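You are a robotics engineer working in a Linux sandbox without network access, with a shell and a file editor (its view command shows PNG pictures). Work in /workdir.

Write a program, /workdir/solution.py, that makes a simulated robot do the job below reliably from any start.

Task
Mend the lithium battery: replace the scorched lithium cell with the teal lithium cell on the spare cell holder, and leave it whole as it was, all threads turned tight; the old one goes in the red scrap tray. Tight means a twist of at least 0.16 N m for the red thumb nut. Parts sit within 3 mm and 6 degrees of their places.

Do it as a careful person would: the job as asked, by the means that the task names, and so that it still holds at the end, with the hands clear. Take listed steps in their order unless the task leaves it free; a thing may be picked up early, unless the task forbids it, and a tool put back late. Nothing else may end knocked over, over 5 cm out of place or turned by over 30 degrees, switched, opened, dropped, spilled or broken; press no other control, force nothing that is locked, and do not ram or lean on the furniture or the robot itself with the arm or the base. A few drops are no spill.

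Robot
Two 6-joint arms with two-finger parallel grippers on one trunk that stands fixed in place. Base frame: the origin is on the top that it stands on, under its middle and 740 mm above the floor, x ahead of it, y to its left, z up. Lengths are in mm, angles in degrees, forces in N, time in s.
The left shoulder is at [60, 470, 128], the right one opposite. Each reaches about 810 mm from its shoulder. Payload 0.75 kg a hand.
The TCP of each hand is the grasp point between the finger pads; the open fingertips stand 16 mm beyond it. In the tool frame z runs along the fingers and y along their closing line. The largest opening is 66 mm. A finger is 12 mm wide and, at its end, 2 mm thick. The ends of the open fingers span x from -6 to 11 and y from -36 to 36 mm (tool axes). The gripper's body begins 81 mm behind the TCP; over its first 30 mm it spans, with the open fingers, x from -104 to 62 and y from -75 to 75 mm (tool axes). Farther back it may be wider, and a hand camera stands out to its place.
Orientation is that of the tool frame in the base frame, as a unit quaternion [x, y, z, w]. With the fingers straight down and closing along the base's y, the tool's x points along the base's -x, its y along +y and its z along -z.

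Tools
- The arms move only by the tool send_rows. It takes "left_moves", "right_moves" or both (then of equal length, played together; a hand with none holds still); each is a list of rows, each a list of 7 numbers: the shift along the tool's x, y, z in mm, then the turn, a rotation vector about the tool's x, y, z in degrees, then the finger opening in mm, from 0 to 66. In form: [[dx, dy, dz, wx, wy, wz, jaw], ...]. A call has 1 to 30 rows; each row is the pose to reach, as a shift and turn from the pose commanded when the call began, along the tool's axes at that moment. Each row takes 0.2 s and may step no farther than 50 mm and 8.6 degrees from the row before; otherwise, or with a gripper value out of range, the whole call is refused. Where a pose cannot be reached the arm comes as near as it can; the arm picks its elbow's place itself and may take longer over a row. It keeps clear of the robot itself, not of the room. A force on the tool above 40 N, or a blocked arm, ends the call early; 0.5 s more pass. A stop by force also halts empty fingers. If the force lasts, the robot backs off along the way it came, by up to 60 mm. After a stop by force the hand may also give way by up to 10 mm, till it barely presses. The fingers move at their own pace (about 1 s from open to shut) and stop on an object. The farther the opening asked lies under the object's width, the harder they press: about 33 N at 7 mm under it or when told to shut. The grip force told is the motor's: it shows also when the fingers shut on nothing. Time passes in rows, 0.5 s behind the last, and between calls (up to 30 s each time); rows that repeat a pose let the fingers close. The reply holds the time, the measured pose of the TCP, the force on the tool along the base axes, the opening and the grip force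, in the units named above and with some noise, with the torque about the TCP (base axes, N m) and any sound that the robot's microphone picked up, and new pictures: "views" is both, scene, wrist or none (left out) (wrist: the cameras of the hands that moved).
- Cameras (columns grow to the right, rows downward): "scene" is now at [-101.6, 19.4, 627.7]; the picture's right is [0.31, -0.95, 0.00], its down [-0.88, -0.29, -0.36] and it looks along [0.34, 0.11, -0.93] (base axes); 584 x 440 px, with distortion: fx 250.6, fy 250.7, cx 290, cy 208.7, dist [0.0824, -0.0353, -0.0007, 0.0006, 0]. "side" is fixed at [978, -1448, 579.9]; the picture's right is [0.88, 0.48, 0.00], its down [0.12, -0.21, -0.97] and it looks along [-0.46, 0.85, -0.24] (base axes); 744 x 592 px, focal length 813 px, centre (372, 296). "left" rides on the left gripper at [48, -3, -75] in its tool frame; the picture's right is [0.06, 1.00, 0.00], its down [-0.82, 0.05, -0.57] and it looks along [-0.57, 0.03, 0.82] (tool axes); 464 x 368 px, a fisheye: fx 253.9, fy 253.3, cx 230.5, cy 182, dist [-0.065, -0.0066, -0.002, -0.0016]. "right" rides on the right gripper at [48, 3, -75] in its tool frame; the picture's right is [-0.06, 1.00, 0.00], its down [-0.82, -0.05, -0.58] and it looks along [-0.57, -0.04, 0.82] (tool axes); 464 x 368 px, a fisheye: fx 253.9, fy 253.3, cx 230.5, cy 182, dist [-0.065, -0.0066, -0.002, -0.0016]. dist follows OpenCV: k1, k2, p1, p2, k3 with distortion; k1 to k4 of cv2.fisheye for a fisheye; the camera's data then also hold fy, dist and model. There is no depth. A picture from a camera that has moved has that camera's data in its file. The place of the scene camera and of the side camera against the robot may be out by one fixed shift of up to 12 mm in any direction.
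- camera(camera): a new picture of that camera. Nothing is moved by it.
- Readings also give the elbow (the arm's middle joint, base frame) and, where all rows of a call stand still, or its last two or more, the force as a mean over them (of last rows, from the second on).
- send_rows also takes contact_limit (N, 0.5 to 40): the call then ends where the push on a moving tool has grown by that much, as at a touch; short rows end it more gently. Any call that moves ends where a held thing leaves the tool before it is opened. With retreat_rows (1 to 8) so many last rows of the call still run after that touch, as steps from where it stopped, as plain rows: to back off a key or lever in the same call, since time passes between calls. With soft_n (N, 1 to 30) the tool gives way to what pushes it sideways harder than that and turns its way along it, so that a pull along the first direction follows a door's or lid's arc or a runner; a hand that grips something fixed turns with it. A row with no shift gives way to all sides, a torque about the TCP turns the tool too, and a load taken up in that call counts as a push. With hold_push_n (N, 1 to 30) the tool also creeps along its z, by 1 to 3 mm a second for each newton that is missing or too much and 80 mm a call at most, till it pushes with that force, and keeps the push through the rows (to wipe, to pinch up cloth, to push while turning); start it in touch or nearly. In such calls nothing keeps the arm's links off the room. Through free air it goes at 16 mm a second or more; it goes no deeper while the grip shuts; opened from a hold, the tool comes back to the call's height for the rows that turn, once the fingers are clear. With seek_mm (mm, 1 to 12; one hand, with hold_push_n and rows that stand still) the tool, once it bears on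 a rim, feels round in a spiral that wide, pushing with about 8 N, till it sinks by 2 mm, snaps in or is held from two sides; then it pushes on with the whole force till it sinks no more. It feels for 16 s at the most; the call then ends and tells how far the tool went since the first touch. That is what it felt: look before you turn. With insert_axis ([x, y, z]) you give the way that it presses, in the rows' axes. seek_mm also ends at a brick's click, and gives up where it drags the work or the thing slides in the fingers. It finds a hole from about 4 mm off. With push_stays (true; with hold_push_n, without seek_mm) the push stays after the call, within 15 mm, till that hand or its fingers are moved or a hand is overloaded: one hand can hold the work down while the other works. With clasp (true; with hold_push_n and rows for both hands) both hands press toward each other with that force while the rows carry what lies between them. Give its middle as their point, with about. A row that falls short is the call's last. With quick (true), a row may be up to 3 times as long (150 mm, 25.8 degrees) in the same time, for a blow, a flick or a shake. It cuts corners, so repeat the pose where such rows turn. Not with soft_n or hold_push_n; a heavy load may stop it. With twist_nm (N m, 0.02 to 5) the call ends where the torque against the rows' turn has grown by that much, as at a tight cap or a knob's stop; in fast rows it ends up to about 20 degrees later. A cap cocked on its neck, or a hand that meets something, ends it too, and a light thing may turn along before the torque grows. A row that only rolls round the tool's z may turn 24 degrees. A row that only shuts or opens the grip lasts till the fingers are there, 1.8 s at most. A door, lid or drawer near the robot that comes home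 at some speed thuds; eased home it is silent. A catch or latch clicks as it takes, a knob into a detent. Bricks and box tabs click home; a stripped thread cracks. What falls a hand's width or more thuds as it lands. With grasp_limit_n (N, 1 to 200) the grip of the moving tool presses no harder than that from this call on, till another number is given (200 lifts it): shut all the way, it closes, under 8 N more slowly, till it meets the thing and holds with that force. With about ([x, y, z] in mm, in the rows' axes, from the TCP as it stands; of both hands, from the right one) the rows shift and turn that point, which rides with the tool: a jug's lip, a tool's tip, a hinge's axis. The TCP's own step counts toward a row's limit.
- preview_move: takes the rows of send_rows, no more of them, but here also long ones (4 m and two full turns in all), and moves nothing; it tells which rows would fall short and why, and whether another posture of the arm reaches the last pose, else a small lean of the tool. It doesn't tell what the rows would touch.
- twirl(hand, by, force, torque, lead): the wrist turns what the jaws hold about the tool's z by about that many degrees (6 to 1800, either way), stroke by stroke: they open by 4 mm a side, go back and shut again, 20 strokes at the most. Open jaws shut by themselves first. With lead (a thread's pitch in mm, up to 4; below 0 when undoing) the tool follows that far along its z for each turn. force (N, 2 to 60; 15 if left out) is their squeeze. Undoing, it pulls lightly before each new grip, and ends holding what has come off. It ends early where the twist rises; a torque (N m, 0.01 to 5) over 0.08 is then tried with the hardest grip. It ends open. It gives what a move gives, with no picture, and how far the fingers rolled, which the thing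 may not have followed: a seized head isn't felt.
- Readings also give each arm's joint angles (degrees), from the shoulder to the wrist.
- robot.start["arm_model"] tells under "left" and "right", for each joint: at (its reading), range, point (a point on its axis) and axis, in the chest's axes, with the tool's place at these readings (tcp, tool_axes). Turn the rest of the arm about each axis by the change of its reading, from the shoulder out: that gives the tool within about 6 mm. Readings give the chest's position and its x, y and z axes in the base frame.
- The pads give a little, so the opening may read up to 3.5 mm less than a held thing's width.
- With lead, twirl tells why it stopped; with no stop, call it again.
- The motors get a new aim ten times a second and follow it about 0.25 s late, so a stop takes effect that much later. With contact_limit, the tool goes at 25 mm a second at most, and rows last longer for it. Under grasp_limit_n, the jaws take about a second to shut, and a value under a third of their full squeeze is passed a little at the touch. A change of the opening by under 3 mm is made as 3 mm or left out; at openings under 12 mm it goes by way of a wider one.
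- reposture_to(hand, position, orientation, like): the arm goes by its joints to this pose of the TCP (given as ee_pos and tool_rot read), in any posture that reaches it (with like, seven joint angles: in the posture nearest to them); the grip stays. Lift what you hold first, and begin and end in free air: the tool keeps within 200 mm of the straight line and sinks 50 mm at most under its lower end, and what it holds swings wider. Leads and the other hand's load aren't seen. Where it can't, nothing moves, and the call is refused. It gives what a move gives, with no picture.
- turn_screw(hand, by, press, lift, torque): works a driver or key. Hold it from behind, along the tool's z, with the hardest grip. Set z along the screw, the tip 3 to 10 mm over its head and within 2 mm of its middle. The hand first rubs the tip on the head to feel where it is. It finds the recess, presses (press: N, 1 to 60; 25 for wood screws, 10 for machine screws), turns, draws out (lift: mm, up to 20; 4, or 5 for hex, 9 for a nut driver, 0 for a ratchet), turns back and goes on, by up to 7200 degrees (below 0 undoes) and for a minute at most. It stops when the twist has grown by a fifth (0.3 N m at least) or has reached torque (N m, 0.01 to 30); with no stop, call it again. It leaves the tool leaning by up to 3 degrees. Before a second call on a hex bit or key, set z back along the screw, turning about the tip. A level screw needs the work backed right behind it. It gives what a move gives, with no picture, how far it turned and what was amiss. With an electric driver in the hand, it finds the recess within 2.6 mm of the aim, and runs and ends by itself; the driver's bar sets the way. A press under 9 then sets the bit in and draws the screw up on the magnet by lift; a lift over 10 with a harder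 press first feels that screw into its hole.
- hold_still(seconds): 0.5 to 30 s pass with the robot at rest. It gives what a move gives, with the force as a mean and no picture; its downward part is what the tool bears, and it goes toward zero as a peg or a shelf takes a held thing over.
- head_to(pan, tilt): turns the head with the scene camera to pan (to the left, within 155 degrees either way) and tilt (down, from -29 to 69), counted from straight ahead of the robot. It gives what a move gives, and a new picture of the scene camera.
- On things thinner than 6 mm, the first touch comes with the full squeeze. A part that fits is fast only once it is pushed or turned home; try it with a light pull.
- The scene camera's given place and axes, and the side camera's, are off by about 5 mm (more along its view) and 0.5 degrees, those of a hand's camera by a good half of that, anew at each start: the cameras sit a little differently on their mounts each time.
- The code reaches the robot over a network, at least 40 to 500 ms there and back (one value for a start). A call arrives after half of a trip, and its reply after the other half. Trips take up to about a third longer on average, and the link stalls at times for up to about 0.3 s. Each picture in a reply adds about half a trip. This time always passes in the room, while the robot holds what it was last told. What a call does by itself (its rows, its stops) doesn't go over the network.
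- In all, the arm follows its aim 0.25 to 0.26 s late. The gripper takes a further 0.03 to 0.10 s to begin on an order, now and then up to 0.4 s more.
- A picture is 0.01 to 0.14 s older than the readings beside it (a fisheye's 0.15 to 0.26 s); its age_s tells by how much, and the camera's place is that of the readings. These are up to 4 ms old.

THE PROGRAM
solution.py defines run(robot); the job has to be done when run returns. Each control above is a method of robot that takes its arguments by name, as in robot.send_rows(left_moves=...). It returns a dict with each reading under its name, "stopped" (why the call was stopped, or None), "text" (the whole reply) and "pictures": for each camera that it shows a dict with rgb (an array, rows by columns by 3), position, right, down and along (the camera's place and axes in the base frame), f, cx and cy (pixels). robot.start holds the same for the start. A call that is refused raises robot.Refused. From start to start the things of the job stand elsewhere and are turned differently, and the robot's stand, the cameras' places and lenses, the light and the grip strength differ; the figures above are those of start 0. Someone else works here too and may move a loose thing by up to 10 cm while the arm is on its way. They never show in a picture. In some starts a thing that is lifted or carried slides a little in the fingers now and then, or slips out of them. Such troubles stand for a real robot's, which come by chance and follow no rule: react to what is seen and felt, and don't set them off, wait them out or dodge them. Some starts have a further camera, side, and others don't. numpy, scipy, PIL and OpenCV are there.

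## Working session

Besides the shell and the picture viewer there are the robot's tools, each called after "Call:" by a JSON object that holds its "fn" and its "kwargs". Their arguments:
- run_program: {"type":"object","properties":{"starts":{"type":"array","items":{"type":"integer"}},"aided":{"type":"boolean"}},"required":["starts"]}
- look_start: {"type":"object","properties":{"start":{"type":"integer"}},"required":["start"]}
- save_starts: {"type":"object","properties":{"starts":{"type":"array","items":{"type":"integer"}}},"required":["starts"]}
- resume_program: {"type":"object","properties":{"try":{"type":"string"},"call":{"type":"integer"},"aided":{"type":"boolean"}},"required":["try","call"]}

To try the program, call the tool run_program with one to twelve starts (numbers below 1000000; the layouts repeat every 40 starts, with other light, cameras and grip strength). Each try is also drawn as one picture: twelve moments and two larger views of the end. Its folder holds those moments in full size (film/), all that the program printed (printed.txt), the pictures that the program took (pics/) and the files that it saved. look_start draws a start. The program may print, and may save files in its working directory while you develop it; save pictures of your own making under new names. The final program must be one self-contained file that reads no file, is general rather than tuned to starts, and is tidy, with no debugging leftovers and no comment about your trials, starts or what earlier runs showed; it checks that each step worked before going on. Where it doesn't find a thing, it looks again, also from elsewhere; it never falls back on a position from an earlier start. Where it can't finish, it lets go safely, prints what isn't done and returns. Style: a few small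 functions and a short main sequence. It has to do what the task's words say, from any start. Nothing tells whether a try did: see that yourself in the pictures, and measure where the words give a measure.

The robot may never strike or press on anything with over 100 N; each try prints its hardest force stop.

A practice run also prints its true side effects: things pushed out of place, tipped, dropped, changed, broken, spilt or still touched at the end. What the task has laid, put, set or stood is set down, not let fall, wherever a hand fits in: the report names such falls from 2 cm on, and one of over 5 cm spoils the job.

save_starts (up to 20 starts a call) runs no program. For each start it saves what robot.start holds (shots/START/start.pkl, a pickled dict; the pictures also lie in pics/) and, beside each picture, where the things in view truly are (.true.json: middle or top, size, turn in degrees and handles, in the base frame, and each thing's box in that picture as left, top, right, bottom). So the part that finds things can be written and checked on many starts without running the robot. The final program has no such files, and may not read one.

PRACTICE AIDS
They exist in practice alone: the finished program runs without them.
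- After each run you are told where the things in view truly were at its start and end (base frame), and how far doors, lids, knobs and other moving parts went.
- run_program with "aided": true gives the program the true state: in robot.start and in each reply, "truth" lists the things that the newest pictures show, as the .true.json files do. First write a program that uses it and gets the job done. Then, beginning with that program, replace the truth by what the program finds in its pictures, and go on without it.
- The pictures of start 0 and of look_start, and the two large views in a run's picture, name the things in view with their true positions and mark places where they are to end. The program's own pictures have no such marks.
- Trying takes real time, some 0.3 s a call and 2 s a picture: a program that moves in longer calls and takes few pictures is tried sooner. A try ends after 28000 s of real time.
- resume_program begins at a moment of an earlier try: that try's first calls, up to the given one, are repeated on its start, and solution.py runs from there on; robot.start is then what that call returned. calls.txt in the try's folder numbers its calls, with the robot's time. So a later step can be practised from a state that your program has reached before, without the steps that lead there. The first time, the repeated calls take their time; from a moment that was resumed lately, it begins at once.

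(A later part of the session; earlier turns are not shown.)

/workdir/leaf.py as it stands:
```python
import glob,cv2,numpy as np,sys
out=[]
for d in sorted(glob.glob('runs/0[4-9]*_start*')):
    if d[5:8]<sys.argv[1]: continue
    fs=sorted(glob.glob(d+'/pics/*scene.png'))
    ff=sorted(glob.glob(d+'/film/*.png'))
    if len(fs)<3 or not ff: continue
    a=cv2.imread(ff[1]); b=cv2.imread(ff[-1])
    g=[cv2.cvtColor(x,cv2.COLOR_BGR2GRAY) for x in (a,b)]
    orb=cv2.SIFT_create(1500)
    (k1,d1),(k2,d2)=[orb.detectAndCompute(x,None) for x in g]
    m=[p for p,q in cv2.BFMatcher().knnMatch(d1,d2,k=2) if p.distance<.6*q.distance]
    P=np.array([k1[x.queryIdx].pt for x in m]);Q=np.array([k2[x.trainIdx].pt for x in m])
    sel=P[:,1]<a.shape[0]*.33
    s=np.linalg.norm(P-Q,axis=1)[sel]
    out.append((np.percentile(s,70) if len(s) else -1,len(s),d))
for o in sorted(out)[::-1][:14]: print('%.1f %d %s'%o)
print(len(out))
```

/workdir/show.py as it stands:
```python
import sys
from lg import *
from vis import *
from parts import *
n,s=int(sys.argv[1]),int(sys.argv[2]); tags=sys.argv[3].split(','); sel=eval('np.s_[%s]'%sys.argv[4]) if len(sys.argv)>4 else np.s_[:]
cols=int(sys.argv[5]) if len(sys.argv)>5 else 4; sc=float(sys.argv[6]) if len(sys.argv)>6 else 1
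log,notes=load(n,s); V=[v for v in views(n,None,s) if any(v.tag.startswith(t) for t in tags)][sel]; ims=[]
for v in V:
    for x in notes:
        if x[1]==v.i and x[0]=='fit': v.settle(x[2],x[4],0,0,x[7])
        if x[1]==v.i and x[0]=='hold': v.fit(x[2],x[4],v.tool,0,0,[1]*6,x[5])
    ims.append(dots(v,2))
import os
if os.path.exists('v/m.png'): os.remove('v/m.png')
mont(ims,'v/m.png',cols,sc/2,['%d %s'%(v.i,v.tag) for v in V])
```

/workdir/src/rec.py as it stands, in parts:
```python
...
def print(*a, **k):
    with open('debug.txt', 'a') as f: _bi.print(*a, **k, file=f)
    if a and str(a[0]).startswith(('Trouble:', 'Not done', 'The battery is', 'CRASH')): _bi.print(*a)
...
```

Call:
{"fn": "run_program", "kwargs": {"starts": [1072,1083,1084,1093,1094,1100,1105,1107,1108,1115,1118,1121]}}

```text
start 1072: the program ran to its end; ended at 1268 s after 509 calls; force stops 0; side effects: none; picture: runs/062_start1072/film.png
truly, at the start (base frame, mm): battery base middle [187.0, -12.0, 52.0], turned -113.0 degrees; teal lithium cell middle [199.0, 17.0, 41.0], turned -113.0 degrees; teal lithium cell middle [191.0, -2.0, 41.0], turned -113.0 degrees; teal lithium cell middle [213.0, -193.0, 37.0], turned -79.0 degrees; teal lithium cell middle [174.0, -41.0, 41.0], turned -113.0 degrees; grey battery hood middle [187.0, -12.0, 78.0], turned -113.0 degrees; red thumb nut middle [210.0, 43.0, 102.0], turned -113.0 degrees; red thumb nut middle [163.0, -67.0, 102.0], turned -113.0 degrees; scorched lithium cell middle [183.0, -22.0, 41.0], turned -113.0 degrees; red scrap tray top [201.0, 320.0, 4.0], turned -89.0 degrees; battery leaflet middle [371.0, 13.0, 133.0], turned -89.0 degrees; spare cell holder middle [213.0, -193.0, 11.0], turned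 -79.0 degrees; red scrap tray middle [201.0, 320.0, 14.0], turned -89.0 degrees; yellow polishing cloth middle [373.0, 410.0, 18.0], its own corners [[447.0, 390.0, 1.0], [462.0, 474.0, 7.0], [289.0, 388.0, 1.0], [364.0, 285.0, 1.0]], 29% lying open
truly, at the end (base frame, mm): battery base middle [181.0, -14.0, 52.0], turned -111.0 degrees; teal lithium cell middle [192.0, 16.0, 41.0], turned -111.0 degrees; teal lithium cell middle [185.0, -4.0, 41.0], turned -111.0 degrees; teal lithium cell middle [177.0, -24.0, 41.0], turned -113.0 degrees; teal lithium cell middle [170.0, -43.0, 41.0], turned -111.0 degrees; grey battery hood middle [182.0, -14.0, 78.0], turned -111.0 degrees; red thumb nut middle [202.0, 42.0, 102.0], turned -127.0 degrees; red thumb nut middle [160.0, -70.0, 102.0], turned 154.0 degrees; scorched lithium cell middle [188.0, 333.0, 13.0], turned 164.0 degrees; red scrap tray top [201.0, 320.0, 4.0], turned -89.0 degrees; red scrap tray middle [201.0, 320.0, 14.0], turned -89.0 degrees; yellow polishing cloth middle [373.0, 410.0, 18.0], its own corners [[447.0, 390.0, 1.0], [462.0, 474.0, 7.0], [289.0, 388.0, 1.0], [364.0, 285.0, 1.0]], 29% lying open; spare cell holder middle [213.0, -193.0, 11.0], turned -79.0 degrees
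Trouble: the nut is not where it was
The battery is mended.

start 1083: the program ran to its end; ended at 1140 s after 454 calls; force stops 0; side effects: none; picture: runs/062_start1083/film.png
truly, at the start (base frame, mm): battery base middle [188.0, -25.0, 52.0], turned -49.0 degrees; teal lithium cell middle [168.0, -1.0, 41.0], turned -49.0 degrees; teal lithium cell middle [181.0, -17.0, 41.0], turned -49.0 degrees; teal lithium cell middle [243.0, -268.0, 33.0], turned -115.0 degrees; teal lithium cell middle [209.0, -48.0, 41.0], turned -49.0 degrees; grey battery hood middle [188.0, -25.0, 78.0], turned -49.0 degrees; red thumb nut middle [149.0, 20.0, 102.0], turned -49.0 degrees; red thumb nut middle [228.0, -70.0, 102.0], turned -49.0 degrees; scorched lithium cell middle [195.0, -33.0, 41.0], turned -49.0 degrees; red scrap tray top [261.0, 230.0, 4.0], turned -80.0 degrees; battery leaflet middle [433.0, -78.0, 133.0], turned -97.0 degrees; spare cell holder middle [268.0, -192.0, 11.0], turned -97.0 degrees; red scrap tray middle [261.0, 230.0, 14.0], turned -80.0 degrees; yellow polishing cloth middle [423.0, 360.0, 18.0], its own corners [[497.0, 340.0, 1.0], [512.0, 424.0, 7.0], [339.0, 338.0, 1.0], [414.0, 235.0, 1.0]], 29% lying open
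truly, at the end (base frame, mm): battery base middle [185.0, -30.0, 52.0], turned -56.0 degrees; teal lithium cell middle [167.0, -4.0, 41.0], turned -56.0 degrees; teal lithium cell middle [179.0, -21.0, 41.0], turned -56.0 degrees; teal lithium cell middle [190.0, -38.0, 41.0], turned -71.0 degrees; teal lithium cell middle [202.0, -56.0, 41.0], turned -56.0 degrees; grey battery hood middle [185.0, -29.0, 78.0], turned -56.0 degrees; red thumb nut middle [151.0, 20.0, 102.0], turned -127.0 degrees; red thumb nut middle [218.0, -79.0, 102.0], turned 13.0 degrees; scorched lithium cell middle [237.0, 238.0, 13.0], turned 175.0 degrees; red scrap tray top [261.0, 230.0, 4.0], turned -80.0 degrees; red scrap tray middle [261.0, 230.0, 14.0], turned -80.0 degrees; yellow polishing cloth middle [423.0, 360.0, 18.0], its own corners [[497.0, 340.0, 1.0], [512.0, 424.0, 7.0], [339.0, 338.0, 1.0], [414.0, 235.0, 1.0]], 29% lying open; spare cell holder middle [268.0, -192.0, 11.0], turned -97.0 degrees; battery leaflet middle [433.0, -78.0, 133.0], turned -97.0 degrees
The battery is mended.

start 1084: the program ran to its end; ended at 1110 s after 489 calls; force stops 0; side effects: none; picture: runs/062_start1084/film.png
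truly, at the start (base frame, mm): battery base middle [236.0, -119.0, 52.0], turned -124.0 degrees; teal lithium cell middle [253.0, -93.0, 41.0], turned -124.0 degrees; teal lithium cell middle [242.0, -111.0, 41.0], turned -124.0 degrees; teal lithium cell middle [188.0, -240.0, 33.0], turned -177.0 degrees; teal lithium cell middle [218.0, -146.0, 41.0], turned -124.0 degrees; grey battery hood middle [236.0, -119.0, 78.0], turned -124.0 degrees; red thumb nut middle [269.0, -70.0, 102.0], turned -124.0 degrees; red thumb nut middle [203.0, -169.0, 102.0], turned -124.0 degrees; scorched lithium cell middle [230.0, -128.0, 41.0], turned -124.0 degrees; red scrap tray top [196.0, 200.0, 4.0], turned -85.0 degrees; battery leaflet middle [463.0, -55.0, 133.0], turned -89.0 degrees; spare cell holder middle [229.0, -309.0, 11.0], turned -97.0 degrees; red scrap tray middle [196.0, 200.0, 14.0], turned -85.0 degrees; yellow polishing cloth middle [373.0, 310.0, 18.0], its own corners [[447.0, 290.0, 1.0], [462.0, 374.0, 7.0], [289.0, 288.0, 1.0], [364.0, 185.0, 1.0]], 29% lying open
truly, at the end (base frame, mm): battery base middle [231.0, -125.0, 52.0], turned -126.0 degrees; teal lithium cell middle [250.0, -100.0, 41.0], turned -126.0 degrees; teal lithium cell middle [237.0, -117.0, 41.0], turned -126.0 degrees; teal lithium cell middle [225.0, -133.0, 41.0], turned -176.0 degrees; teal lithium cell middle [212.0, -150.0, 41.0], turned -127.0 degrees; blue contact board middle [231.0, -125.0, 82.0], turned -126.0 degrees; grey battery hood middle [231.0, -125.0, 78.0], turned -126.0 degrees; red thumb nut middle [266.0, -77.0, 102.0], turned 93.0 degrees; red thumb nut middle [195.0, -173.0, 102.0], turned 123.0 degrees; scorched lithium cell middle [194.0,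 205.0, 13.0], turned 21.0 degrees; red scrap tray top [196.0, 200.0, 4.0], turned -85.0 degrees; spare cell holder middle [229.0, -309.0, 11.0], turned -97.0 degrees; yellow polishing cloth middle [373.0, 310.0, 18.0], its own corners [[447.0, 290.0, 1.0], [462.0, 374.0, 7.0], [289.0, 288.0, 1.0], [364.0, 185.0, 1.0]], 29% lying open; red scrap tray middle [196.0, 200.0, 14.0], turned -85.0 degrees
The battery is mended.

start 1093: the program ran to its end; ended at 1110 s after 468 calls; force stops 0; side effects: none; picture: runs/062_start1093/film.png
truly, at the start (base frame, mm): battery base middle [149.0, 75.0, 52.0], turned -128.0 degrees; teal lithium cell middle [168.0, 99.0, 41.0], turned -128.0 degrees; teal lithium cell middle [155.0, 83.0, 41.0], turned -128.0 degrees; teal lithium cell middle [252.0, -136.0, 33.0], turned -83.0 degrees; teal lithium cell middle [129.0, 50.0, 41.0], turned -128.0 degrees; grey battery hood middle [149.0, 75.0, 78.0], turned -128.0 degrees; red thumb nut middle [185.0, 122.0, 102.0], turned -128.0 degrees; red thumb nut middle [112.0, 27.0, 102.0], turned -128.0 degrees; scorched lithium cell middle [142.0, 66.0, 41.0], turned -128.0 degrees; red scrap tray top [251.0, 279.0, 4.0], turned -112.0 degrees; yellow polishing cloth middle [423.0, 410.0, 18.0], its own corners [[497.0, 390.0, 1.0], [512.0, 474.0, 7.0], [339.0, 387.0, 1.0], [414.0, 284.0, 1.0]], 29% lying open; red scrap tray middle [251.0, 279.0, 14.0], turned -112.0 degrees; spare cell holder middle [270.0, -214.0, 11.0], turned -76.0 degrees
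truly, at the end (base frame, mm): battery base middle [147.0, 83.0, 52.0], turned -131.0 degrees; teal lithium cell middle [167.0, 107.0, 41.0], turned -131.0 degrees; teal lithium cell middle [154.0, 91.0, 41.0], turned -131.0 degrees; teal lithium cell middle [140.0, 75.0, 41.0], turned -104.0 degrees; teal lithium cell middle [126.0, 59.0, 41.0], turned -131.0 degrees; grey battery hood middle [148.0, 83.0, 78.0], turned -131.0 degrees; red thumb nut middle [186.0, 128.0, 102.0], turned -130.0 degrees; red thumb nut middle [107.0, 38.0, 102.0], turned -9.0 degrees; scorched lithium cell middle [245.0, 284.0, 13.0], turned -38.0 degrees; red scrap tray top [251.0, 279.0, 4.0], turned -112.0 degrees; red scrap tray middle [251.0, 279.0, 14.0], turned -112.0 degrees; yellow polishing cloth middle [423.0, 410.0, 18.0], its own corners [[497.0, 390.0, 1.0], [512.0, 474.0, 7.0], [339.0, 387.0, 1.0], [414.0, 284.0, 1.0]], 29% lying open; spare cell holder middle [270.0, -214.0, 11.0], turned -76.0 degrees
The battery is mended.

start 1094: the program ran to its end; ended at 1328 s after 519 calls; force stops 0; side effects: none; picture: runs/062_start1094/film.png
truly, at the start (base frame, mm): battery base middle [64.0, -180.0, 52.0], turned -142.0 degrees; teal lithium cell middle [89.0, -161.0, 41.0], turned -142.0 degrees; teal lithium cell middle [72.0, -174.0, 41.0], turned -142.0 degrees; teal lithium cell middle [205.0, -316.0, 37.0], turned -94.0 degrees; teal lithium cell middle [39.0, -199.0, 41.0], turned -142.0 degrees; grey battery hood middle [64.0, -180.0, 78.0], turned -142.0 degrees; red thumb nut middle [111.0, -143.0, 102.0], turned -142.0 degrees; red thumb nut middle [17.0, -217.0, 102.0], turned -142.0 degrees; scorched lithium cell middle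 [56.0, -187.0, 41.0], turned -142.0 degrees; red scrap tray top [190.0, 220.0, 4.0], turned -90.0 degrees; yellow polishing cloth middle [373.0, 310.0, 18.0], its own corners [[447.0, 290.0, 1.0], [462.0, 374.0, 7.0], [289.0, 287.0, 1.0], [364.0, 184.0, 1.0]], 29% lying open; spare cell holder middle [205.0, -316.0, 11.0], turned -94.0 degrees; red scrap tray middle [190.0, 220.0, 14.0], turned -90.0 degrees; battery leaflet middle [397.0, -80.0, 133.0], turned -103.0 degrees
truly, at the end (base frame, mm): battery base middle [60.0, -183.0, 52.0], turned -146.0 degrees; teal lithium cell middle [86.0, -165.0, 41.0], turned -145.0 degrees; teal lithium cell middle [69.0, -177.0, 41.0], turned -145.0 degrees; teal lithium cell middle [52.0, -188.0, 41.0], turned -167.0 degrees; teal lithium cell middle [34.0, -201.0, 41.0], turned -145.0 degrees; orange cell spacer middle [61.0, -182.0, 70.0], turned -145.0 degrees; blue contact board middle [60.0, -182.0, 82.0], turned -145.0 degrees; grey battery hood middle [60.0, -182.0, 78.0], turned -145.0 degrees; red thumb nut middle [110.0, -149.0, 102.0], turned 106.0 degrees; red thumb nut middle [11.0, -217.0, 102.0], turned 166.0 degrees; scorched lithium cell middle [190.0, 224.0, 13.0], turned 119.0 degrees; red scrap tray top [190.0, 220.0, 4.0], turned -90.0 degrees; spare cell holder middle [205.0, -316.0, 11.0], turned -94.0 degrees; yellow polishing cloth middle [373.0, 310.0, 18.0], its own corners [[447.0, 290.0, 1.0], [462.0, 374.0, 7.0], [289.0, 287.0, 1.0], [364.0, 184.0, 1.0]], 29% lying open; red scrap tray middle [190.0, 220.0, 14.0], turned -90.0 degrees; battery leaflet middle [397.0, -80.0, 133.0], turned -103.0 degrees
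Trouble: the spacer is not where it was
Trouble: the spacer has to be taken again with the hand upright
The battery is mended.

start 1100: the program ran to its end; ended at 1304 s after 567 calls; force stops 0; side effects: none; picture: runs/062_start1100/film.png
truly, at the start (base frame, mm): battery base middle [144.0, -8.0, 52.0], turned -117.0 degrees; teal lithium cell middle [158.0, 20.0, 41.0], turned -117.0 degrees; teal lithium cell middle [149.0, 1.0, 41.0], turned -117.0 degrees; teal lithium cell middle [224.0, -352.0, 9.0], turned 21.0 degrees; teal lithium cell middle [130.0, -36.0, 41.0], turned -117.0 degrees; grey battery hood middle [144.0, -8.0, 78.0], turned -117.0 degrees; red thumb nut middle [171.0, 46.0, 102.0], turned -117.0 degrees; red thumb nut middle [117.0, -62.0, 102.0], turned -117.0 degrees; scorched lithium cell middle [140.0, -17.0, 41.0], turned -117.0 degrees; red scrap tray top [200.0, 179.0, 4.0], turned -76.0 degrees; battery leaflet middle [361.0, -172.0, 133.0], turned -86.0 degrees; red scrap tray middle [200.0, 179.0, 14.0], turned -76.0 degrees; yellow polishing cloth middle [373.0, 310.0, 18.0], its own corners [[447.0, 290.0, 1.0], [462.0, 374.0, 7.0], [289.0, 288.0, 1.0], [364.0, 185.0, 1.0]], 29% lying open; spare cell holder middle [207.0, -279.0, 11.0], turned -94.0 degrees
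truly, at the end (base frame, mm): battery base middle [147.0, -6.0, 52.0], turned -117.0 degrees; teal lithium cell middle [161.0, 22.0, 41.0], turned -117.0 degrees; teal lithium cell middle [151.0, 3.0, 41.0], turned -117.0 degrees; teal lithium cell middle [142.0, -15.0, 41.0], turned -17.0 degrees; teal lithium cell middle [132.0, -34.0, 41.0], turned -117.0 degrees; grey battery hood middle [146.0, -5.0, 78.0], turned -117.0 degrees; red thumb nut middle [174.0, 48.0, 102.0], turned -153.0 degrees; red thumb nut middle [119.0, -59.0, 102.0], turned 74.0 degrees; scorched lithium cell middle [203.0, 185.0, 13.0], turned 59.0 degrees; red scrap tray top [199.0, 179.0, 4.0], turned -76.0 degrees; spare cell holder middle [207.0, -279.0, 11.0], turned -94.0 degrees; battery leaflet middle [361.0, -172.0, 133.0], turned -86.0 degrees; yellow polishing cloth middle [373.0, 310.0, 18.0], its own corners [[447.0, 290.0, 1.0], [462.0, 374.0, 7.0], [289.0, 288.0, 1.0], [364.0, 185.0, 1.0]], 29% lying open; red scrap tray middle [199.0, 179.0, 14.0], turned -76.0 degrees
Trouble: the spare cell has slipped out of the fingers
Trouble: the hood has slipped out of the fingers
The battery is mended.

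start 1105: the program ran to its end; ended at 1301 s after 481 calls; force stops 0; side effects: none; picture: runs/062_start1105/film.png
truly, at the start (base frame, mm): battery base middle [192.0, -96.0, 52.0], turned -41.0 degrees; teal lithium cell middle [168.0, -76.0, 41.0], turned -41.0 degrees; teal lithium cell middle [184.0, -90.0, 41.0], turned -41.0 degrees; teal lithium cell middle [206.0, -249.0, 37.0], turned -85.0 degrees; teal lithium cell middle [216.0, -117.0, 41.0], turned -41.0 degrees; grey battery hood middle [192.0, -96.0, 78.0], turned -41.0 degrees; red thumb nut middle [147.0, -57.0, 102.0], turned -41.0 degrees; red thumb nut middle [237.0, -136.0, 102.0], turned -41.0 degrees; scorched lithium cell middle [200.0, -103.0, 41.0], turned -41.0 degrees; red scrap tray top [224.0, 193.0, 4.0], turned -84.0 degrees; battery leaflet middle [419.0, -77.0, 133.0], turned -87.0 degrees; red scrap tray middle [224.0, 193.0, 14.0], turned -84.0 degrees; yellow polishing cloth middle [373.0, 310.0, 18.0], its own corners [[447.0, 290.0, 1.0], [462.0, 374.0, 7.0], [289.0, 288.0, 1.0], [364.0, 185.0, 1.0]], 29% lying open; spare cell holder middle [206.0, -249.0, 11.0], turned -85.0 degrees
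truly, at the end (base frame, mm): battery base middle [182.0, -106.0, 52.0], turned -47.0 degrees; teal lithium cell middle [161.0, -83.0, 41.0], turned -46.0 degrees; teal lithium cell middle [175.0, -98.0, 41.0], turned -46.0 degrees; teal lithium cell middle [189.0, -113.0, 41.0], turned -12.0 degrees; teal lithium cell middle [204.0, -129.0, 41.0], turned -47.0 degrees; orange cell spacer middle [182.0, -106.0, 70.0], turned -47.0 degrees; blue contact board middle [182.0, -106.0, 82.0], turned -47.0 degrees; grey battery hood middle [182.0, -106.0, 78.0], turned -47.0 degrees; red thumb nut middle [141.0, -62.0, 102.0], turned -98.0 degrees; red thumb nut middle [223.0, -150.0, 102.0], turned -21.0 degrees; scorched lithium cell middle [231.0, 196.0, 13.0], turned 144.0 degrees; red scrap tray top [224.0, 193.0, 4.0], turned -84.0 degrees; spare cell holder middle [206.0, -249.0, 11.0], turned -85.0 degrees; yellow polishing cloth middle [373.0, 310.0, 18.0], its own corners [[447.0, 290.0, 1.0], [462.0, 374.0, 7.0], [289.0, 288.0, 1.0], [364.0, 185.0, 1.0]], 29% lying open; red scrap tray middle [224.0, 193.0, 14.0], turned -84.0 degrees; battery leaflet middle [419.0, -77.0, 133.0], turned -87.0 degrees
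The battery is mended.

start 1107: the program ran to its end; ended at 938 s after 410 calls; force stops 0; side effects: none; picture: runs/062_start1107/film.png
truly, at the start (base frame, mm): battery base middle [159.0, 13.0, 52.0], turned -118.0 degrees; teal lithium cell middle [174.0, 41.0, 41.0], turned -118.0 degrees; teal lithium cell middle [164.0, 23.0, 41.0], turned -118.0 degrees; teal lithium cell middle [202.0, -209.0, 37.0], turned -94.0 degrees; teal lithium cell middle [144.0, -15.0, 41.0], turned -118.0 degrees; grey battery hood middle [159.0, 13.0, 78.0], turned -118.0 degrees; red thumb nut middle [187.0, 66.0, 102.0], turned -118.0 degrees; red thumb nut middle [131.0, -40.0, 102.0], turned -118.0 degrees; scorched lithium cell middle [154.0, 4.0, 41.0], turned -118.0 degrees; red scrap tray top [195.0, 320.0, 4.0], turned -89.0 degrees; battery leaflet middle [357.0, -77.0, 133.0], turned -92.0 degrees; yellow polishing cloth middle [373.0, 410.0, 18.0], its own corners [[447.0, 390.0, 1.0], [462.0, 474.0, 7.0], [289.0, 388.0, 1.0], [364.0, 285.0, 1.0]], 29% lying open; red scrap tray middle [195.0, 320.0, 14.0], turned -89.0 degrees; spare cell holder middle [202.0, -209.0, 11.0], turned -94.0 degrees
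truly, at the end (base frame, mm): battery base middle [158.0, 14.0, 52.0], turned -116.0 degrees; teal lithium cell middle [172.0, 43.0, 41.0], turned -116.0 degrees; teal lithium cell middle [163.0, 24.0, 41.0], turned -116.0 degrees; teal lithium cell middle [153.0, 5.0, 41.0], turned -119.0 degrees; teal lithium cell middle [144.0, -14.0, 41.0], turned -116.0 degrees; orange cell spacer middle [25.0, -199.0, 7.0], turned -79.0 degrees; blue contact board middle [-22.0, 208.0, 9.0], turned -100.0 degrees; grey battery hood middle [62.0, 198.0, 18.0], turned -79.0 degrees; red thumb nut middle [132.0, 210.0, 7.0], turned 125.0 degrees; red thumb nut middle [98.0, -187.0, 7.0], turned 111.0 degrees; scorched lithium cell middle [210.0, 327.0, 13.0], turned 2.0 degrees; red scrap tray top [195.0, 320.0, 4.0], turned -89.0 degrees; red scrap tray middle [195.0, 320.0, 14.0], turned -89.0 degrees; yellow polishing cloth middle [373.0, 410.0, 18.0], its own corners [[447.0, 390.0, 1.0], [462.0, 474.0, 7.0], [289.0, 388.0, 1.0], [364.0, 285.0, 1.0]], 29% lying open; spare cell holder middle [201.0, -209.0, 11.0], turned -94.0 degrees; battery leaflet middle [357.0, -77.0, 133.0], turned -92.0 degrees
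Trouble: the battery is not where it was
Trouble: the battery is not where it was
Trouble: the battery is not where it was
Trouble: the battery is not where it was
Trouble: the battery is not where it was
Not done: fit the spacer, fit the board, fit the hood, fasten the nut, fasten the nut

start 1108: the program ran to its end; ended at 1194 s after 442 calls; force stops 0; side effects: none; picture: runs/062_start1108/film.png
truly, at the start (base frame, mm): battery base middle [159.0, -72.0, 52.0], turned -31.0 degrees; teal lithium cell middle [132.0, -56.0, 41.0], turned -31.0 degrees; teal lithium cell middle [150.0, -67.0, 41.0], turned -31.0 degrees; teal lithium cell middle [208.0, -249.0, 33.0], turned 144.0 degrees; teal lithium cell middle [186.0, -89.0, 41.0], turned -31.0 degrees; grey battery hood middle [159.0, -72.0, 78.0], turned -31.0 degrees; red thumb nut middle [108.0, -41.0, 102.0], turned -31.0 degrees; red thumb nut middle [210.0, -103.0, 102.0], turned -31.0 degrees; scorched lithium cell middle [168.0, -78.0, 41.0], turned -31.0 degrees; red scrap tray top [265.0, 213.0, 4.0], turned -96.0 degrees; battery leaflet middle [413.0, -95.0, 133.0], turned -84.0 degrees; spare cell holder middle [250.0, -220.0, 11.0], turned -90.0 degrees; red scrap tray middle [265.0, 213.0, 14.0], turned -96.0 degrees; yellow polishing cloth middle [423.0, 360.0, 18.0], its own corners [[497.0, 340.0, 1.0], [512.0, 424.0, 7.0], [339.0, 338.0, 1.0], [414.0, 235.0, 1.0]], 29% lying open
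truly, at the end (base frame, mm): battery base middle [157.0, -74.0, 52.0], turned -33.0 degrees; teal lithium cell middle [131.0, -57.0, 41.0], turned -33.0 degrees; teal lithium cell middle [149.0, -69.0, 41.0], turned -33.0 degrees; teal lithium cell middle [166.0, -80.0, 41.0], turned 42.0 degrees; teal lithium cell middle [184.0, -92.0, 41.0], turned -33.0 degrees; grey battery hood middle [158.0, -74.0, 78.0], turned -33.0 degrees; red thumb nut middle [107.0, -42.0, 102.0], turned -8.0 degrees; red thumb nut middle [208.0, -107.0, 102.0], turned -50.0 degrees; scorched lithium cell middle [277.0, 207.0, 13.0], turned -34.0 degrees; red scrap tray top [265.0, 214.0, 4.0], turned -96.0 degrees; spare cell holder middle [250.0, -220.0, 11.0], turned -90.0 degrees; yellow polishing cloth middle [423.0, 360.0, 18.0], its own corners [[497.0, 340.0, 1.0], [512.0, 424.0, 7.0], [339.0, 338.0, 1.0], [414.0, 235.0, 1.0]], 29% lying open; red scrap tray middle [265.0, 214.0, 14.0], turned -96.0 degrees; battery leaflet middle [413.0, -95.0, 133.0], turned -84.0 degrees
The battery is mended.

start 1115: the program ran to its end; ended at 1202 s after 486 calls; force stops 0; side effects: none; picture: runs/062_start1115/film.png
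truly, at the start (base frame, mm): battery base middle [255.0, -25.0, 52.0], turned -92.0 degrees; teal lithium cell middle [256.0, 6.0, 41.0], turned -92.0 degrees; teal lithium cell middle [256.0, -15.0, 41.0], turned -92.0 degrees; teal lithium cell middle [283.0, -173.0, 33.0], turned -148.0 degrees; teal lithium cell middle [254.0, -57.0, 41.0], turned -92.0 degrees; grey battery hood middle [255.0, -25.0, 78.0], turned -92.0 degrees; red thumb nut middle [257.0, 35.0, 102.0], turned -92.0 degrees; red thumb nut middle [254.0, -85.0, 102.0], turned -92.0 degrees; scorched lithium cell middle [255.0, -36.0, 41.0], turned -92.0 degrees; red scrap tray top [276.0, 221.0, 4.0], turned -87.0 degrees; battery leaflet middle [469.0, -114.0, 133.0], turned -99.0 degrees; red scrap tray middle [276.0, 221.0, 14.0], turned -87.0 degrees; spare cell holder middle [254.0, -244.0, 11.0], turned -121.0 degrees; yellow polishing cloth middle [423.0, 360.0, 18.0], its own corners [[497.0, 340.0, 1.0], [512.0, 424.0, 7.0], [339.0, 338.0, 1.0], [414.0, 235.0, 1.0]], 29% lying open
truly, at the end (base frame, mm): battery base middle [255.0, -21.0, 52.0], turned -90.0 degrees; teal lithium cell middle [255.0, 10.0, 41.0], turned -90.0 degrees; teal lithium cell middle [255.0, -11.0, 41.0], turned -90.0 degrees; teal lithium cell middle [256.0, -31.0, 41.0], turned -139.0 degrees; teal lithium cell middle [256.0, -53.0, 41.0], turned -90.0 degrees; grey battery hood middle [256.0, -21.0, 78.0], turned -89.0 degrees; red thumb nut middle [255.0, 39.0, 102.0], turned -108.0 degrees; red thumb nut middle [256.0, -81.0, 102.0], turned -56.0 degrees; scorched lithium cell middle [282.0, 228.0, 13.0], turned -25.0 degrees; red scrap tray top [276.0, 221.0, 4.0], turned -87.0 degrees; spare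 cell holder middle [254.0, -244.0, 11.0], turned -121.0 degrees; red scrap tray middle [276.0, 221.0, 14.0], turned -87.0 degrees; yellow polishing cloth middle [423.0, 360.0, 18.0], its own corners [[497.0, 340.0, 1.0], [512.0, 424.0, 7.0], [339.0, 338.0, 1.0], [414.0, 235.0, 1.0]], 29% lying open; battery leaflet middle [469.0, -114.0, 133.0], turned -99.0 degrees
The battery is mended.

start 1118: the program ran to its end; ended at 1188 s after 476 calls; force stops 0; side effects: none; picture: runs/062_start1118/film.png
truly, at the start (base frame, mm): battery base middle [142.0, -76.0, 52.0], turned -106.0 degrees; teal lithium cell middle [150.0, -46.0, 41.0], turned -106.0 degrees; teal lithium cell middle [144.0, -66.0, 41.0], turned -106.0 degrees; teal lithium cell middle [269.0, -265.0, 33.0], turned 154.0 degrees; teal lithium cell middle [133.0, -107.0, 41.0], turned -106.0 degrees; grey battery hood middle [142.0, -76.0, 78.0], turned -106.0 degrees; red thumb nut middle [158.0, -18.0, 102.0], turned -106.0 degrees; red thumb nut middle [125.0, -134.0, 102.0], turned -106.0 degrees; scorched lithium cell middle [139.0, -86.0, 41.0], turned -106.0 degrees; red scrap tray top [242.0, 250.0, 4.0], turned -85.0 degrees; battery leaflet middle [416.0, -32.0, 133.0], turned -91.0 degrees; spare cell holder middle [256.0, -216.0, 11.0], turned -101.0 degrees; red scrap tray middle [242.0, 250.0, 14.0], turned -85.0 degrees; yellow polishing cloth middle [423.0, 360.0, 18.0], its own corners [[497.0, 340.0, 1.0], [512.0, 424.0, 7.0], [339.0, 337.0, 1.0], [414.0, 234.0, 1.0]], 29% lying open
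truly, at the end (base frame, mm): battery base middle [137.0, -84.0, 52.0], turned -107.0 degrees; teal lithium cell middle [147.0, -54.0, 41.0], turned -107.0 degrees; teal lithium cell middle [141.0, -74.0, 41.0], turned -107.0 degrees; teal lithium cell middle [134.0, -94.0, 41.0], turned 97.0 degrees; teal lithium cell middle [128.0, -115.0, 41.0], turned -108.0 degrees; orange cell spacer middle [137.0, -85.0, 70.0], turned -107.0 degrees; blue contact board middle [137.0, -84.0, 82.0], turned -107.0 degrees; grey battery hood middle [137.0, -84.0, 78.0], turned -107.0 degrees; red thumb nut middle [155.0, -27.0, 102.0], turned 94.0 degrees; red thumb nut middle [120.0, -141.0, 102.0], turned 167.0 degrees; scorched lithium cell middle [240.0, 252.0, 13.0], turned 169.0 degrees; red scrap tray top [242.0, 250.0, 4.0], turned -85.0 degrees; red scrap tray middle [242.0, 250.0, 14.0], turned -85.0 degrees; spare cell holder middle [256.0, -216.0, 11.0], turned -101.0 degrees; yellow polishing cloth middle [423.0, 360.0, 18.0], its own corners [[497.0, 340.0, 1.0], [512.0, 424.0, 7.0], [339.0, 337.0, 1.0], [414.0, 234.0, 1.0]], 29% lying open
The battery is mended.

start 1121: the program ran to its end; ended at 1199 s after 471 calls; force stops 0; side effects: none; picture: runs/062_start1121/film.png
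truly, at the start (base frame, mm): battery base middle [266.0, -79.0, 52.0], turned -112.0 degrees; teal lithium cell middle [278.0, -49.0, 41.0], turned -112.0 degrees; teal lithium cell middle [270.0, -69.0, 41.0], turned -112.0 degrees; teal lithium cell middle [233.0, -273.0, 33.0], turned 140.0 degrees; teal lithium cell middle [255.0, -108.0, 41.0], turned -112.0 degrees; grey battery hood middle [266.0, -79.0, 78.0], turned -112.0 degrees; red thumb nut middle [288.0, -23.0, 102.0], turned -112.0 degrees; red thumb nut middle [244.0, -135.0, 102.0], turned -112.0 degrees; scorched lithium cell middle [262.0, -89.0, 41.0], turned -112.0 degrees; red scrap tray top [241.0, 162.0, 4.0], turned -81.0 degrees; spare cell holder middle [293.0, -240.0, 11.0], turned -96.0 degrees; battery leaflet middle [459.0, -59.0, 133.0], turned -88.0 degrees; red scrap tray middle [241.0, 162.0, 14.0], turned -81.0 degrees; yellow polishing cloth middle [423.0, 310.0, 18.0], its own corners [[497.0, 290.0, 1.0], [512.0, 374.0, 7.0], [339.0, 287.0, 1.0], [414.0, 184.0, 1.0]], 29% lying open
truly, at the end (base frame, mm): battery base middle [260.0, -79.0, 52.0], turned -113.0 degrees; teal lithium cell middle [272.0, -51.0, 41.0], turned -113.0 degrees; teal lithium cell middle [264.0, -70.0, 41.0], turned -113.0 degrees; teal lithium cell middle [256.0, -89.0, 41.0], turned 155.0 degrees; teal lithium cell middle [248.0, -108.0, 41.0], turned -113.0 degrees; orange cell spacer middle [260.0, -79.0, 70.0], turned -113.0 degrees; blue contact board middle [261.0, -80.0, 82.0], turned -113.0 degrees; grey battery hood middle [261.0, -80.0, 78.0], turned -113.0 degrees; red thumb nut middle [284.0, -24.0, 102.0], turned 162.0 degrees; red thumb nut middle [236.0, -135.0, 102.0],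 turned 131.0 degrees; scorched lithium cell middle [242.0, 159.0, 13.0], turned -36.0 degrees; red scrap tray top [241.0, 162.0, 4.0], turned -81.0 degrees; spare cell holder middle [293.0, -240.0, 11.0], turned -96.0 degrees; yellow polishing cloth middle [423.0, 310.0, 18.0], its own corners [[497.0, 290.0, 1.0], [512.0, 374.0, 7.0], [339.0, 287.0, 1.0], [414.0, 184.0, 1.0]], 29% lying open; red scrap tray middle [241.0, 162.0, 14.0], turned -81.0 degrees
The battery is mended.
```

```bash
cd /workdir && python3 leaf.py 062 | head -5; grep -h detour runs/062*/debug.txt | head -40; f=runs/062_start1107/debug.txt; sed -n '/== 9/,$p' $f | cut -c1-170 | head -40; python3 show.py 62 1107 "sight battery" "-6:" 3 1
```

```text
0.5 58 runs/062_start1083
0.5 133 runs/062_start1118
0.4 95 runs/062_start1105
0.4 132 runs/062_start1108
0.4 133 runs/062_start1100
   detour [ 236.4 -375.5  329.9] [150.5 -83.5 268. ] [184.7 -31.5 206. ] 857 4937
   detour [235.2 373.7 326.2] [137.9 130.2 238.1] [220.7  66.8 150. ] 510 1304
   detour [200.3 -14.1 195.6] [  97.6 -160.3  220.8] [235.  -66.6 246. ] 1097 2370
   detour [235.4 374.1 330.7] [ 90.6 152.9 268.3] [185.7  -8.3 206. ] 1747 6111
   detour [235.  373.3 328.1] [300.4  52.6 267.1] [245.9 -28.1 206. ] 2707 5779
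   detour [235.  373.1 331.3] [127.9 126.9 268.6] [140.9  60.7 206. ] 382 1057
   detour [ 234.8 -373.   328.9] [  49.4 -163.6  267.5] [  43.9 -194.2  206. ] 1679 3946
   detour [234.4 372.4 331.1] [ 47.1 246.2 268.6] [ 99.8 -60.1 206. ] 2049 6426
   detour [ 236.1 -374.8  328.5] [ 125.7 -203.5  267.3] [135.4 -32.2 206. ] 454 1336
   detour [235.2 373.1 329.6] [ 74.3 222.6 267.8] [153.4  12.  206. ] 834 6714
   detour [235.9 374.7 330.4] [ 80.7 221.8 268.2] [165.4 -51.2 206. ] 659 4868
   detour [ 236.7 -376.1  331.1] [ 133.7 -192.7  268.6] [150.7  -9.4 206. ] 415 1221
   detour [ 236.3 -375.4  329.7] [ 158.9 -246.2  239.9] [ 201.5 -236.9  150. ] 436 909
   detour [235.5 374.1 330.4] [ 92.9 248.5 268.2] [130.2 -57.1 206. ] 549 2344
   detour [236.  374.9 331.1] [121.6 156.8 268.6] [247.2  -1.3 206. ] 2658 6627
   detour [ 235.2 -373.5  331.8] [ 132.  -116.2  268.9] [148.7 -99.  206. ] 352 3104
   detour [235.9 374.9 330.8] [ 73.2 220.5 268.4] [150.5 -53.9 206. ] 1041 3078
   detour [235.5 374.  330.4] [131.5 117.2 268.2] [267.5 -19.6 206. ] 2242 8251
== 9 fit the spacer call 250 t=626
   sight spacer 25 spacer [-0.2 -0.4  0.4  0.1] 1.00
   sight spacer 5 spacer [ 0.1  0.3 -0.4 -0. ] 1.00
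   hold spacer [ 0.3 -1.   0.1  0.  -0.6 -0.1] z 19.2 0.93 29.1 px 3.1 
   sight battery 25 battery [-0.9 -0.1 -0.   0.1] 0.49
Trouble: the battery is not where it was
   at call 265 t=651
   spot spacer right [  40 -192    0] 80 25.5752 17.1
   hold spacer [-0.   0.   0.1  0.2  0.1 -0.1] z 19.1 0.95 29.1 px 0.5 
   sight spacer 8 spacer [-0.9  1.5 -1.2 -0.2] 1.00
scene battery [(0.71, array([156.,  12.,   0.]))]
   confirm battery [(0.65, 0.87, array([158.4,   8.3,   0. ])), (0.3, 0.86, array([158.3,   8.2,  -0.6]))] 
   sight spacer 25 spacer [-0.2  0.1  0.4  0.1] 1.00
   sight spacer 5 spacer [ 0.1  0.3 -0.5 -0. ] 1.00
   hold spacer [ 0.4 -0.1  0.1  0.2 -0.7 -0. ] z 19.1 0.91 29.1 px 1.8 
   sight battery 25 battery [ 1.1  1.2 -0.   0.5] 0.50
   sight battery 6 battery [-0.1 -0.1 -0.  -0.1] 0.47
Trouble: the battery is not where it was
   at call 298 t=716
   spot spacer right [  28 -204    0] 100 29.5752 16.9
   hold spacer [-0.1  0.  -2.5  0.3  0.5 -0.1] z 21.6 0.93 29.1 px 4.8 
   sight spacer 8 spacer [ 0.2 -0.5 -1.4 -0.1] 1.00
scene battery [(0.71, array([156.,  12.,   0.]))]
   confirm battery [(0.65, 0.84, array([158.3,   8.6,   0. ])), (0.3, 0.86, array([158.3,   8.3,  -0.6]))] 
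   sight spacer 25 spacer [-0.3 -0.2  1.3 -0. ] 0.96
   sight spacer 5 spacer [ 0.5  0.1 -1.3 -0.1] 1.00
   hold spacer [ 0.7 -1.   0.1  0.2 -0.6  0.1] z 18.2 0.94 29.1 px 4.1 
   sight battery 25 battery [ 0.7  1.1 -0.   0.5] 0.50
   sight battery 6 battery [ 0.5 -0.3 -0.  -0. ] 0.48
Trouble: the battery is not where it was
   at call 332 t=783
   spot spacer right [  40 -192    0] 80 25.587599 17.1
   hold spacer [-0.   0.   0.1  0.2  0.1 -0.1] z 18.2 0.93 29.1 px 0.4 
   sight spacer 8 spacer [-0.2  0.3 -0.9 -0. ] 1.00
scene battery [(0.71, array([156.,  12.,   0.]))]
   confirm battery [(0.66, 0.84, array([158.4,   8.4,   0. ])), (0.3, 0.87, array([158.4,   8.2,  -0.6]))] 
   sight spacer 25 spacer [-0.5 -0.4  1.   0.1] 0.94
   sight spacer 5 spacer [ 0.7  0.5 -1.3 -0. ] 1.00
   hold spacer [ 0.4 -0.7 -0.   0.1 -0.8 -0.1] z 18.1 0.93 29.1 px 2.9 
   sight battery 25 battery [ 0.6  1.  -0.   0.6] 0.51
```

View /workdir/v/m.png

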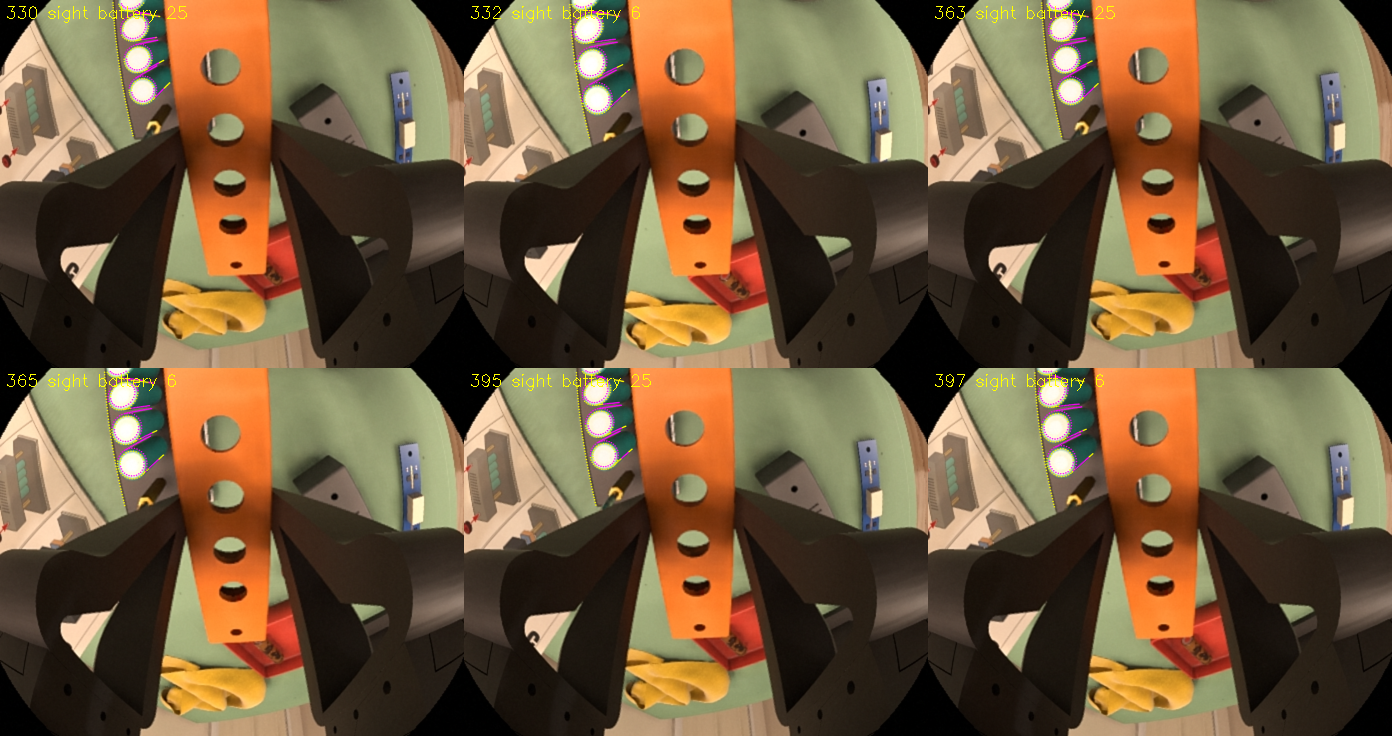

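```bash
cd /workdir && sed -n '/def prepare/,/^# ---/p' src/job.py; python3 - <<'E'
import glob,re,collections
import numpy as np
H=collections.defaultdict(list)
for f in sorted(glob.glob('runs/04[5-9]*/debug.txt')+glob.glob('runs/0[56]*/debug.txt')):
    step=''
    for l in open(f):
        if l.startswith('=='): step=l.split()[1]
        m=re.match(r'\s+sight (.*) (\d+) ([a-z ]+) \[(.*)\] ([\d.]+)',l)
        if m: H[m.group(3)].append((float(m.group(5)),f[5:-10],step,m.group(1),m.group(2),m.group(4)))
for k,v in H.items():
    v.sort(); print('==',k,len(v),np.percentile([x[0] for x in v],[1,5,25,50]))
    for x in v[:(48 if k=='battery' else 16)]:
        if x[0]<(.62 if 'cell' not in k else .4): print('  ',*x)
E
```

```text
    def prepare(self):
        """Finds the battery, brings the arms and the scene camera to agree on it, and finds the tray and the spare."""
        self.battery.T = self.spot_battery()
        for arm, doubt in zip(sorted(self.arms, key=lambda arm: arm.excess(self.battery.T[:3, 3])), (20, 2)):
            self.calibrate(arm, doubt)
        self.offset = pose(self.battery.T[:3, 3] - self.spot_battery()[:3, 3]) @ self.offset
        print('offset', self.offset[:3, 3])  #DEV
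        if norm(self.offset[:3, 3]) > 30:
            self.offset = np.eye(4)
            raise Trouble('the battery is not where it was')
        self.search(self.tray)
        self.search(self.spare)

    def spot_battery(self):
        for T, in self.sightings(self.battery):
            return raised(T, -T[2, 3])
        raise Trouble('the battery is nowhere to be seen')


# ---------------------------------------------------------------- handling
== battery 3537 [0.65 0.73 0.83 0.88]
   0.0 057_start1071 11 battery 25  0.  0. -0. -0.
   0.0 057_start1071 11 battery 25  0. -0.  0.  0.
   0.0 057_start1071 11 battery 25  0. -0.  0.  0.
   0.0 057_start1071 11 battery 25  0. -0.  0.  0.
   0.0 057_start1071 11 battery 25 0. 0. 0. 0.
   0.08 060_start1057 13 nut 25  0.2 -8.4 -0.  -1.2
   0.37 046_start46 11 battery 6 10.   3.  -0.  -0.1
   0.47 062_start1107 9 battery 6 -0.1 -0.1 -0.  -0.1
   0.48 062_start1107 9 battery 6  0.1 -0.2 -0.  -0.1
   0.48 062_start1107 9 battery 6  0.5 -0.3 -0.  -0. 
   0.48 062_start1107 9 battery 6 -0.6  0.1 -0.   0.1
   0.49 062_start1107 9 battery 25 -0.9 -0.1 -0.   0.1
   0.5 062_start1107 9 battery 25  0.7  1.1 -0.   0.5
   0.5 062_start1107 9 battery 25  1.1  1.2 -0.   0.5
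   0.51 062_start1107 9 battery 25  0.6  1.  -0.   0.6
   0.51 062_start1107 9 battery 25  1.1  0.7 -0.   0.4
   0.57 048_start91 9 battery 6 -0.2  0.3 -0.   0. 
   0.57 061_start1077 9 battery 25 -0.6  0.8 -0.   0.1
   0.57 061_start1077 9 battery 6  0.2 -0.3  0.  -0.1
   0.58 059_start1051 11 battery 25  0.1 -0.1  0.  -0.5
   0.59 062_start1115 9 battery 6 -0.2  0.2 -0.  -0. 
   0.61 045_start70 9 battery 25 -0.   0.1 -0.   0. 
== nut 702 [0.81 0.87 0.93 0.95]
   0.0 055_start1033 12 nut 5 0. 0. 0. 0.
   0.0 057_start1037 12 nut 5  0.  0. -0. -0.
   0.0 057_start1040 12 nut 5 0. 0. 0. 0.
   0.0 060_start1067 12 nut 5 -0.  0. -0.  0.
   0.0 062_start1072 13 nut 5 -0. -0.  0. -0.
== hood 369 [0.5312 0.68   0.77   0.85  ]
   0.03 046_start69 11 hood 5   1.  -10.1  -0.5  -0.2
   0.21 061_start1057 11 hood 25 -18.8  -2.8  -0.1   0.2
   0.27 045_start97 11 hood 25 -21.2 -31.9  -0.    0.7
   0.47 045_start47 11 hood 25 -9.7 -1.5 -0.2 -0.3
   0.56 057_start1043 11 hood 25 -6.8  1.2 -0.   0.2
== board 353 [0.476 0.74  0.83  0.89 ]
   0.04 055_start1032 10 board 5 5.9 2.1 0.  0.5
   0.04 057_start1043 10 board 5 -7.5  1.6  0.1  0.1
   0.26 060_start1057 10 board 25 -19.2  -0.3   0.3  -0.1
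   0.32 048_start95 10 board 5 -3.  -8.   1.  -0.1
== spacer 387 [0.   0.88 0.96 0.99]
   0.0 057_start1044 9 spacer 5  0.  0. -0.  0.
   0.0 059_start1056 9 spacer 5  0. -0. -0.  0.
   0.0 060_start1066 9 spacer 5  0.  0. -0.  0.
   0.0 061_start1072 9 spacer 5 -0. -0. -0.  0.
   0.0 062_start1094 9 spacer 5  0. -0.  0.  0.
   0.05 055_start1031 9 spacer 5 -2.2  3.3 -0.   0. 
   0.39 059_start1050 9 spacer 25 15.4 44.1  0.2  0.5
== tray 234 [0.91 0.92 0.94 0.95]
== scorched cell 93 [0.4192 0.622  0.7    0.8   ]
== spare cell 329 [0.4628 0.52   0.6    0.68  ]
   0.09 053_start1010  spare cell 25 -2.3  9.9  0.   0. 
```

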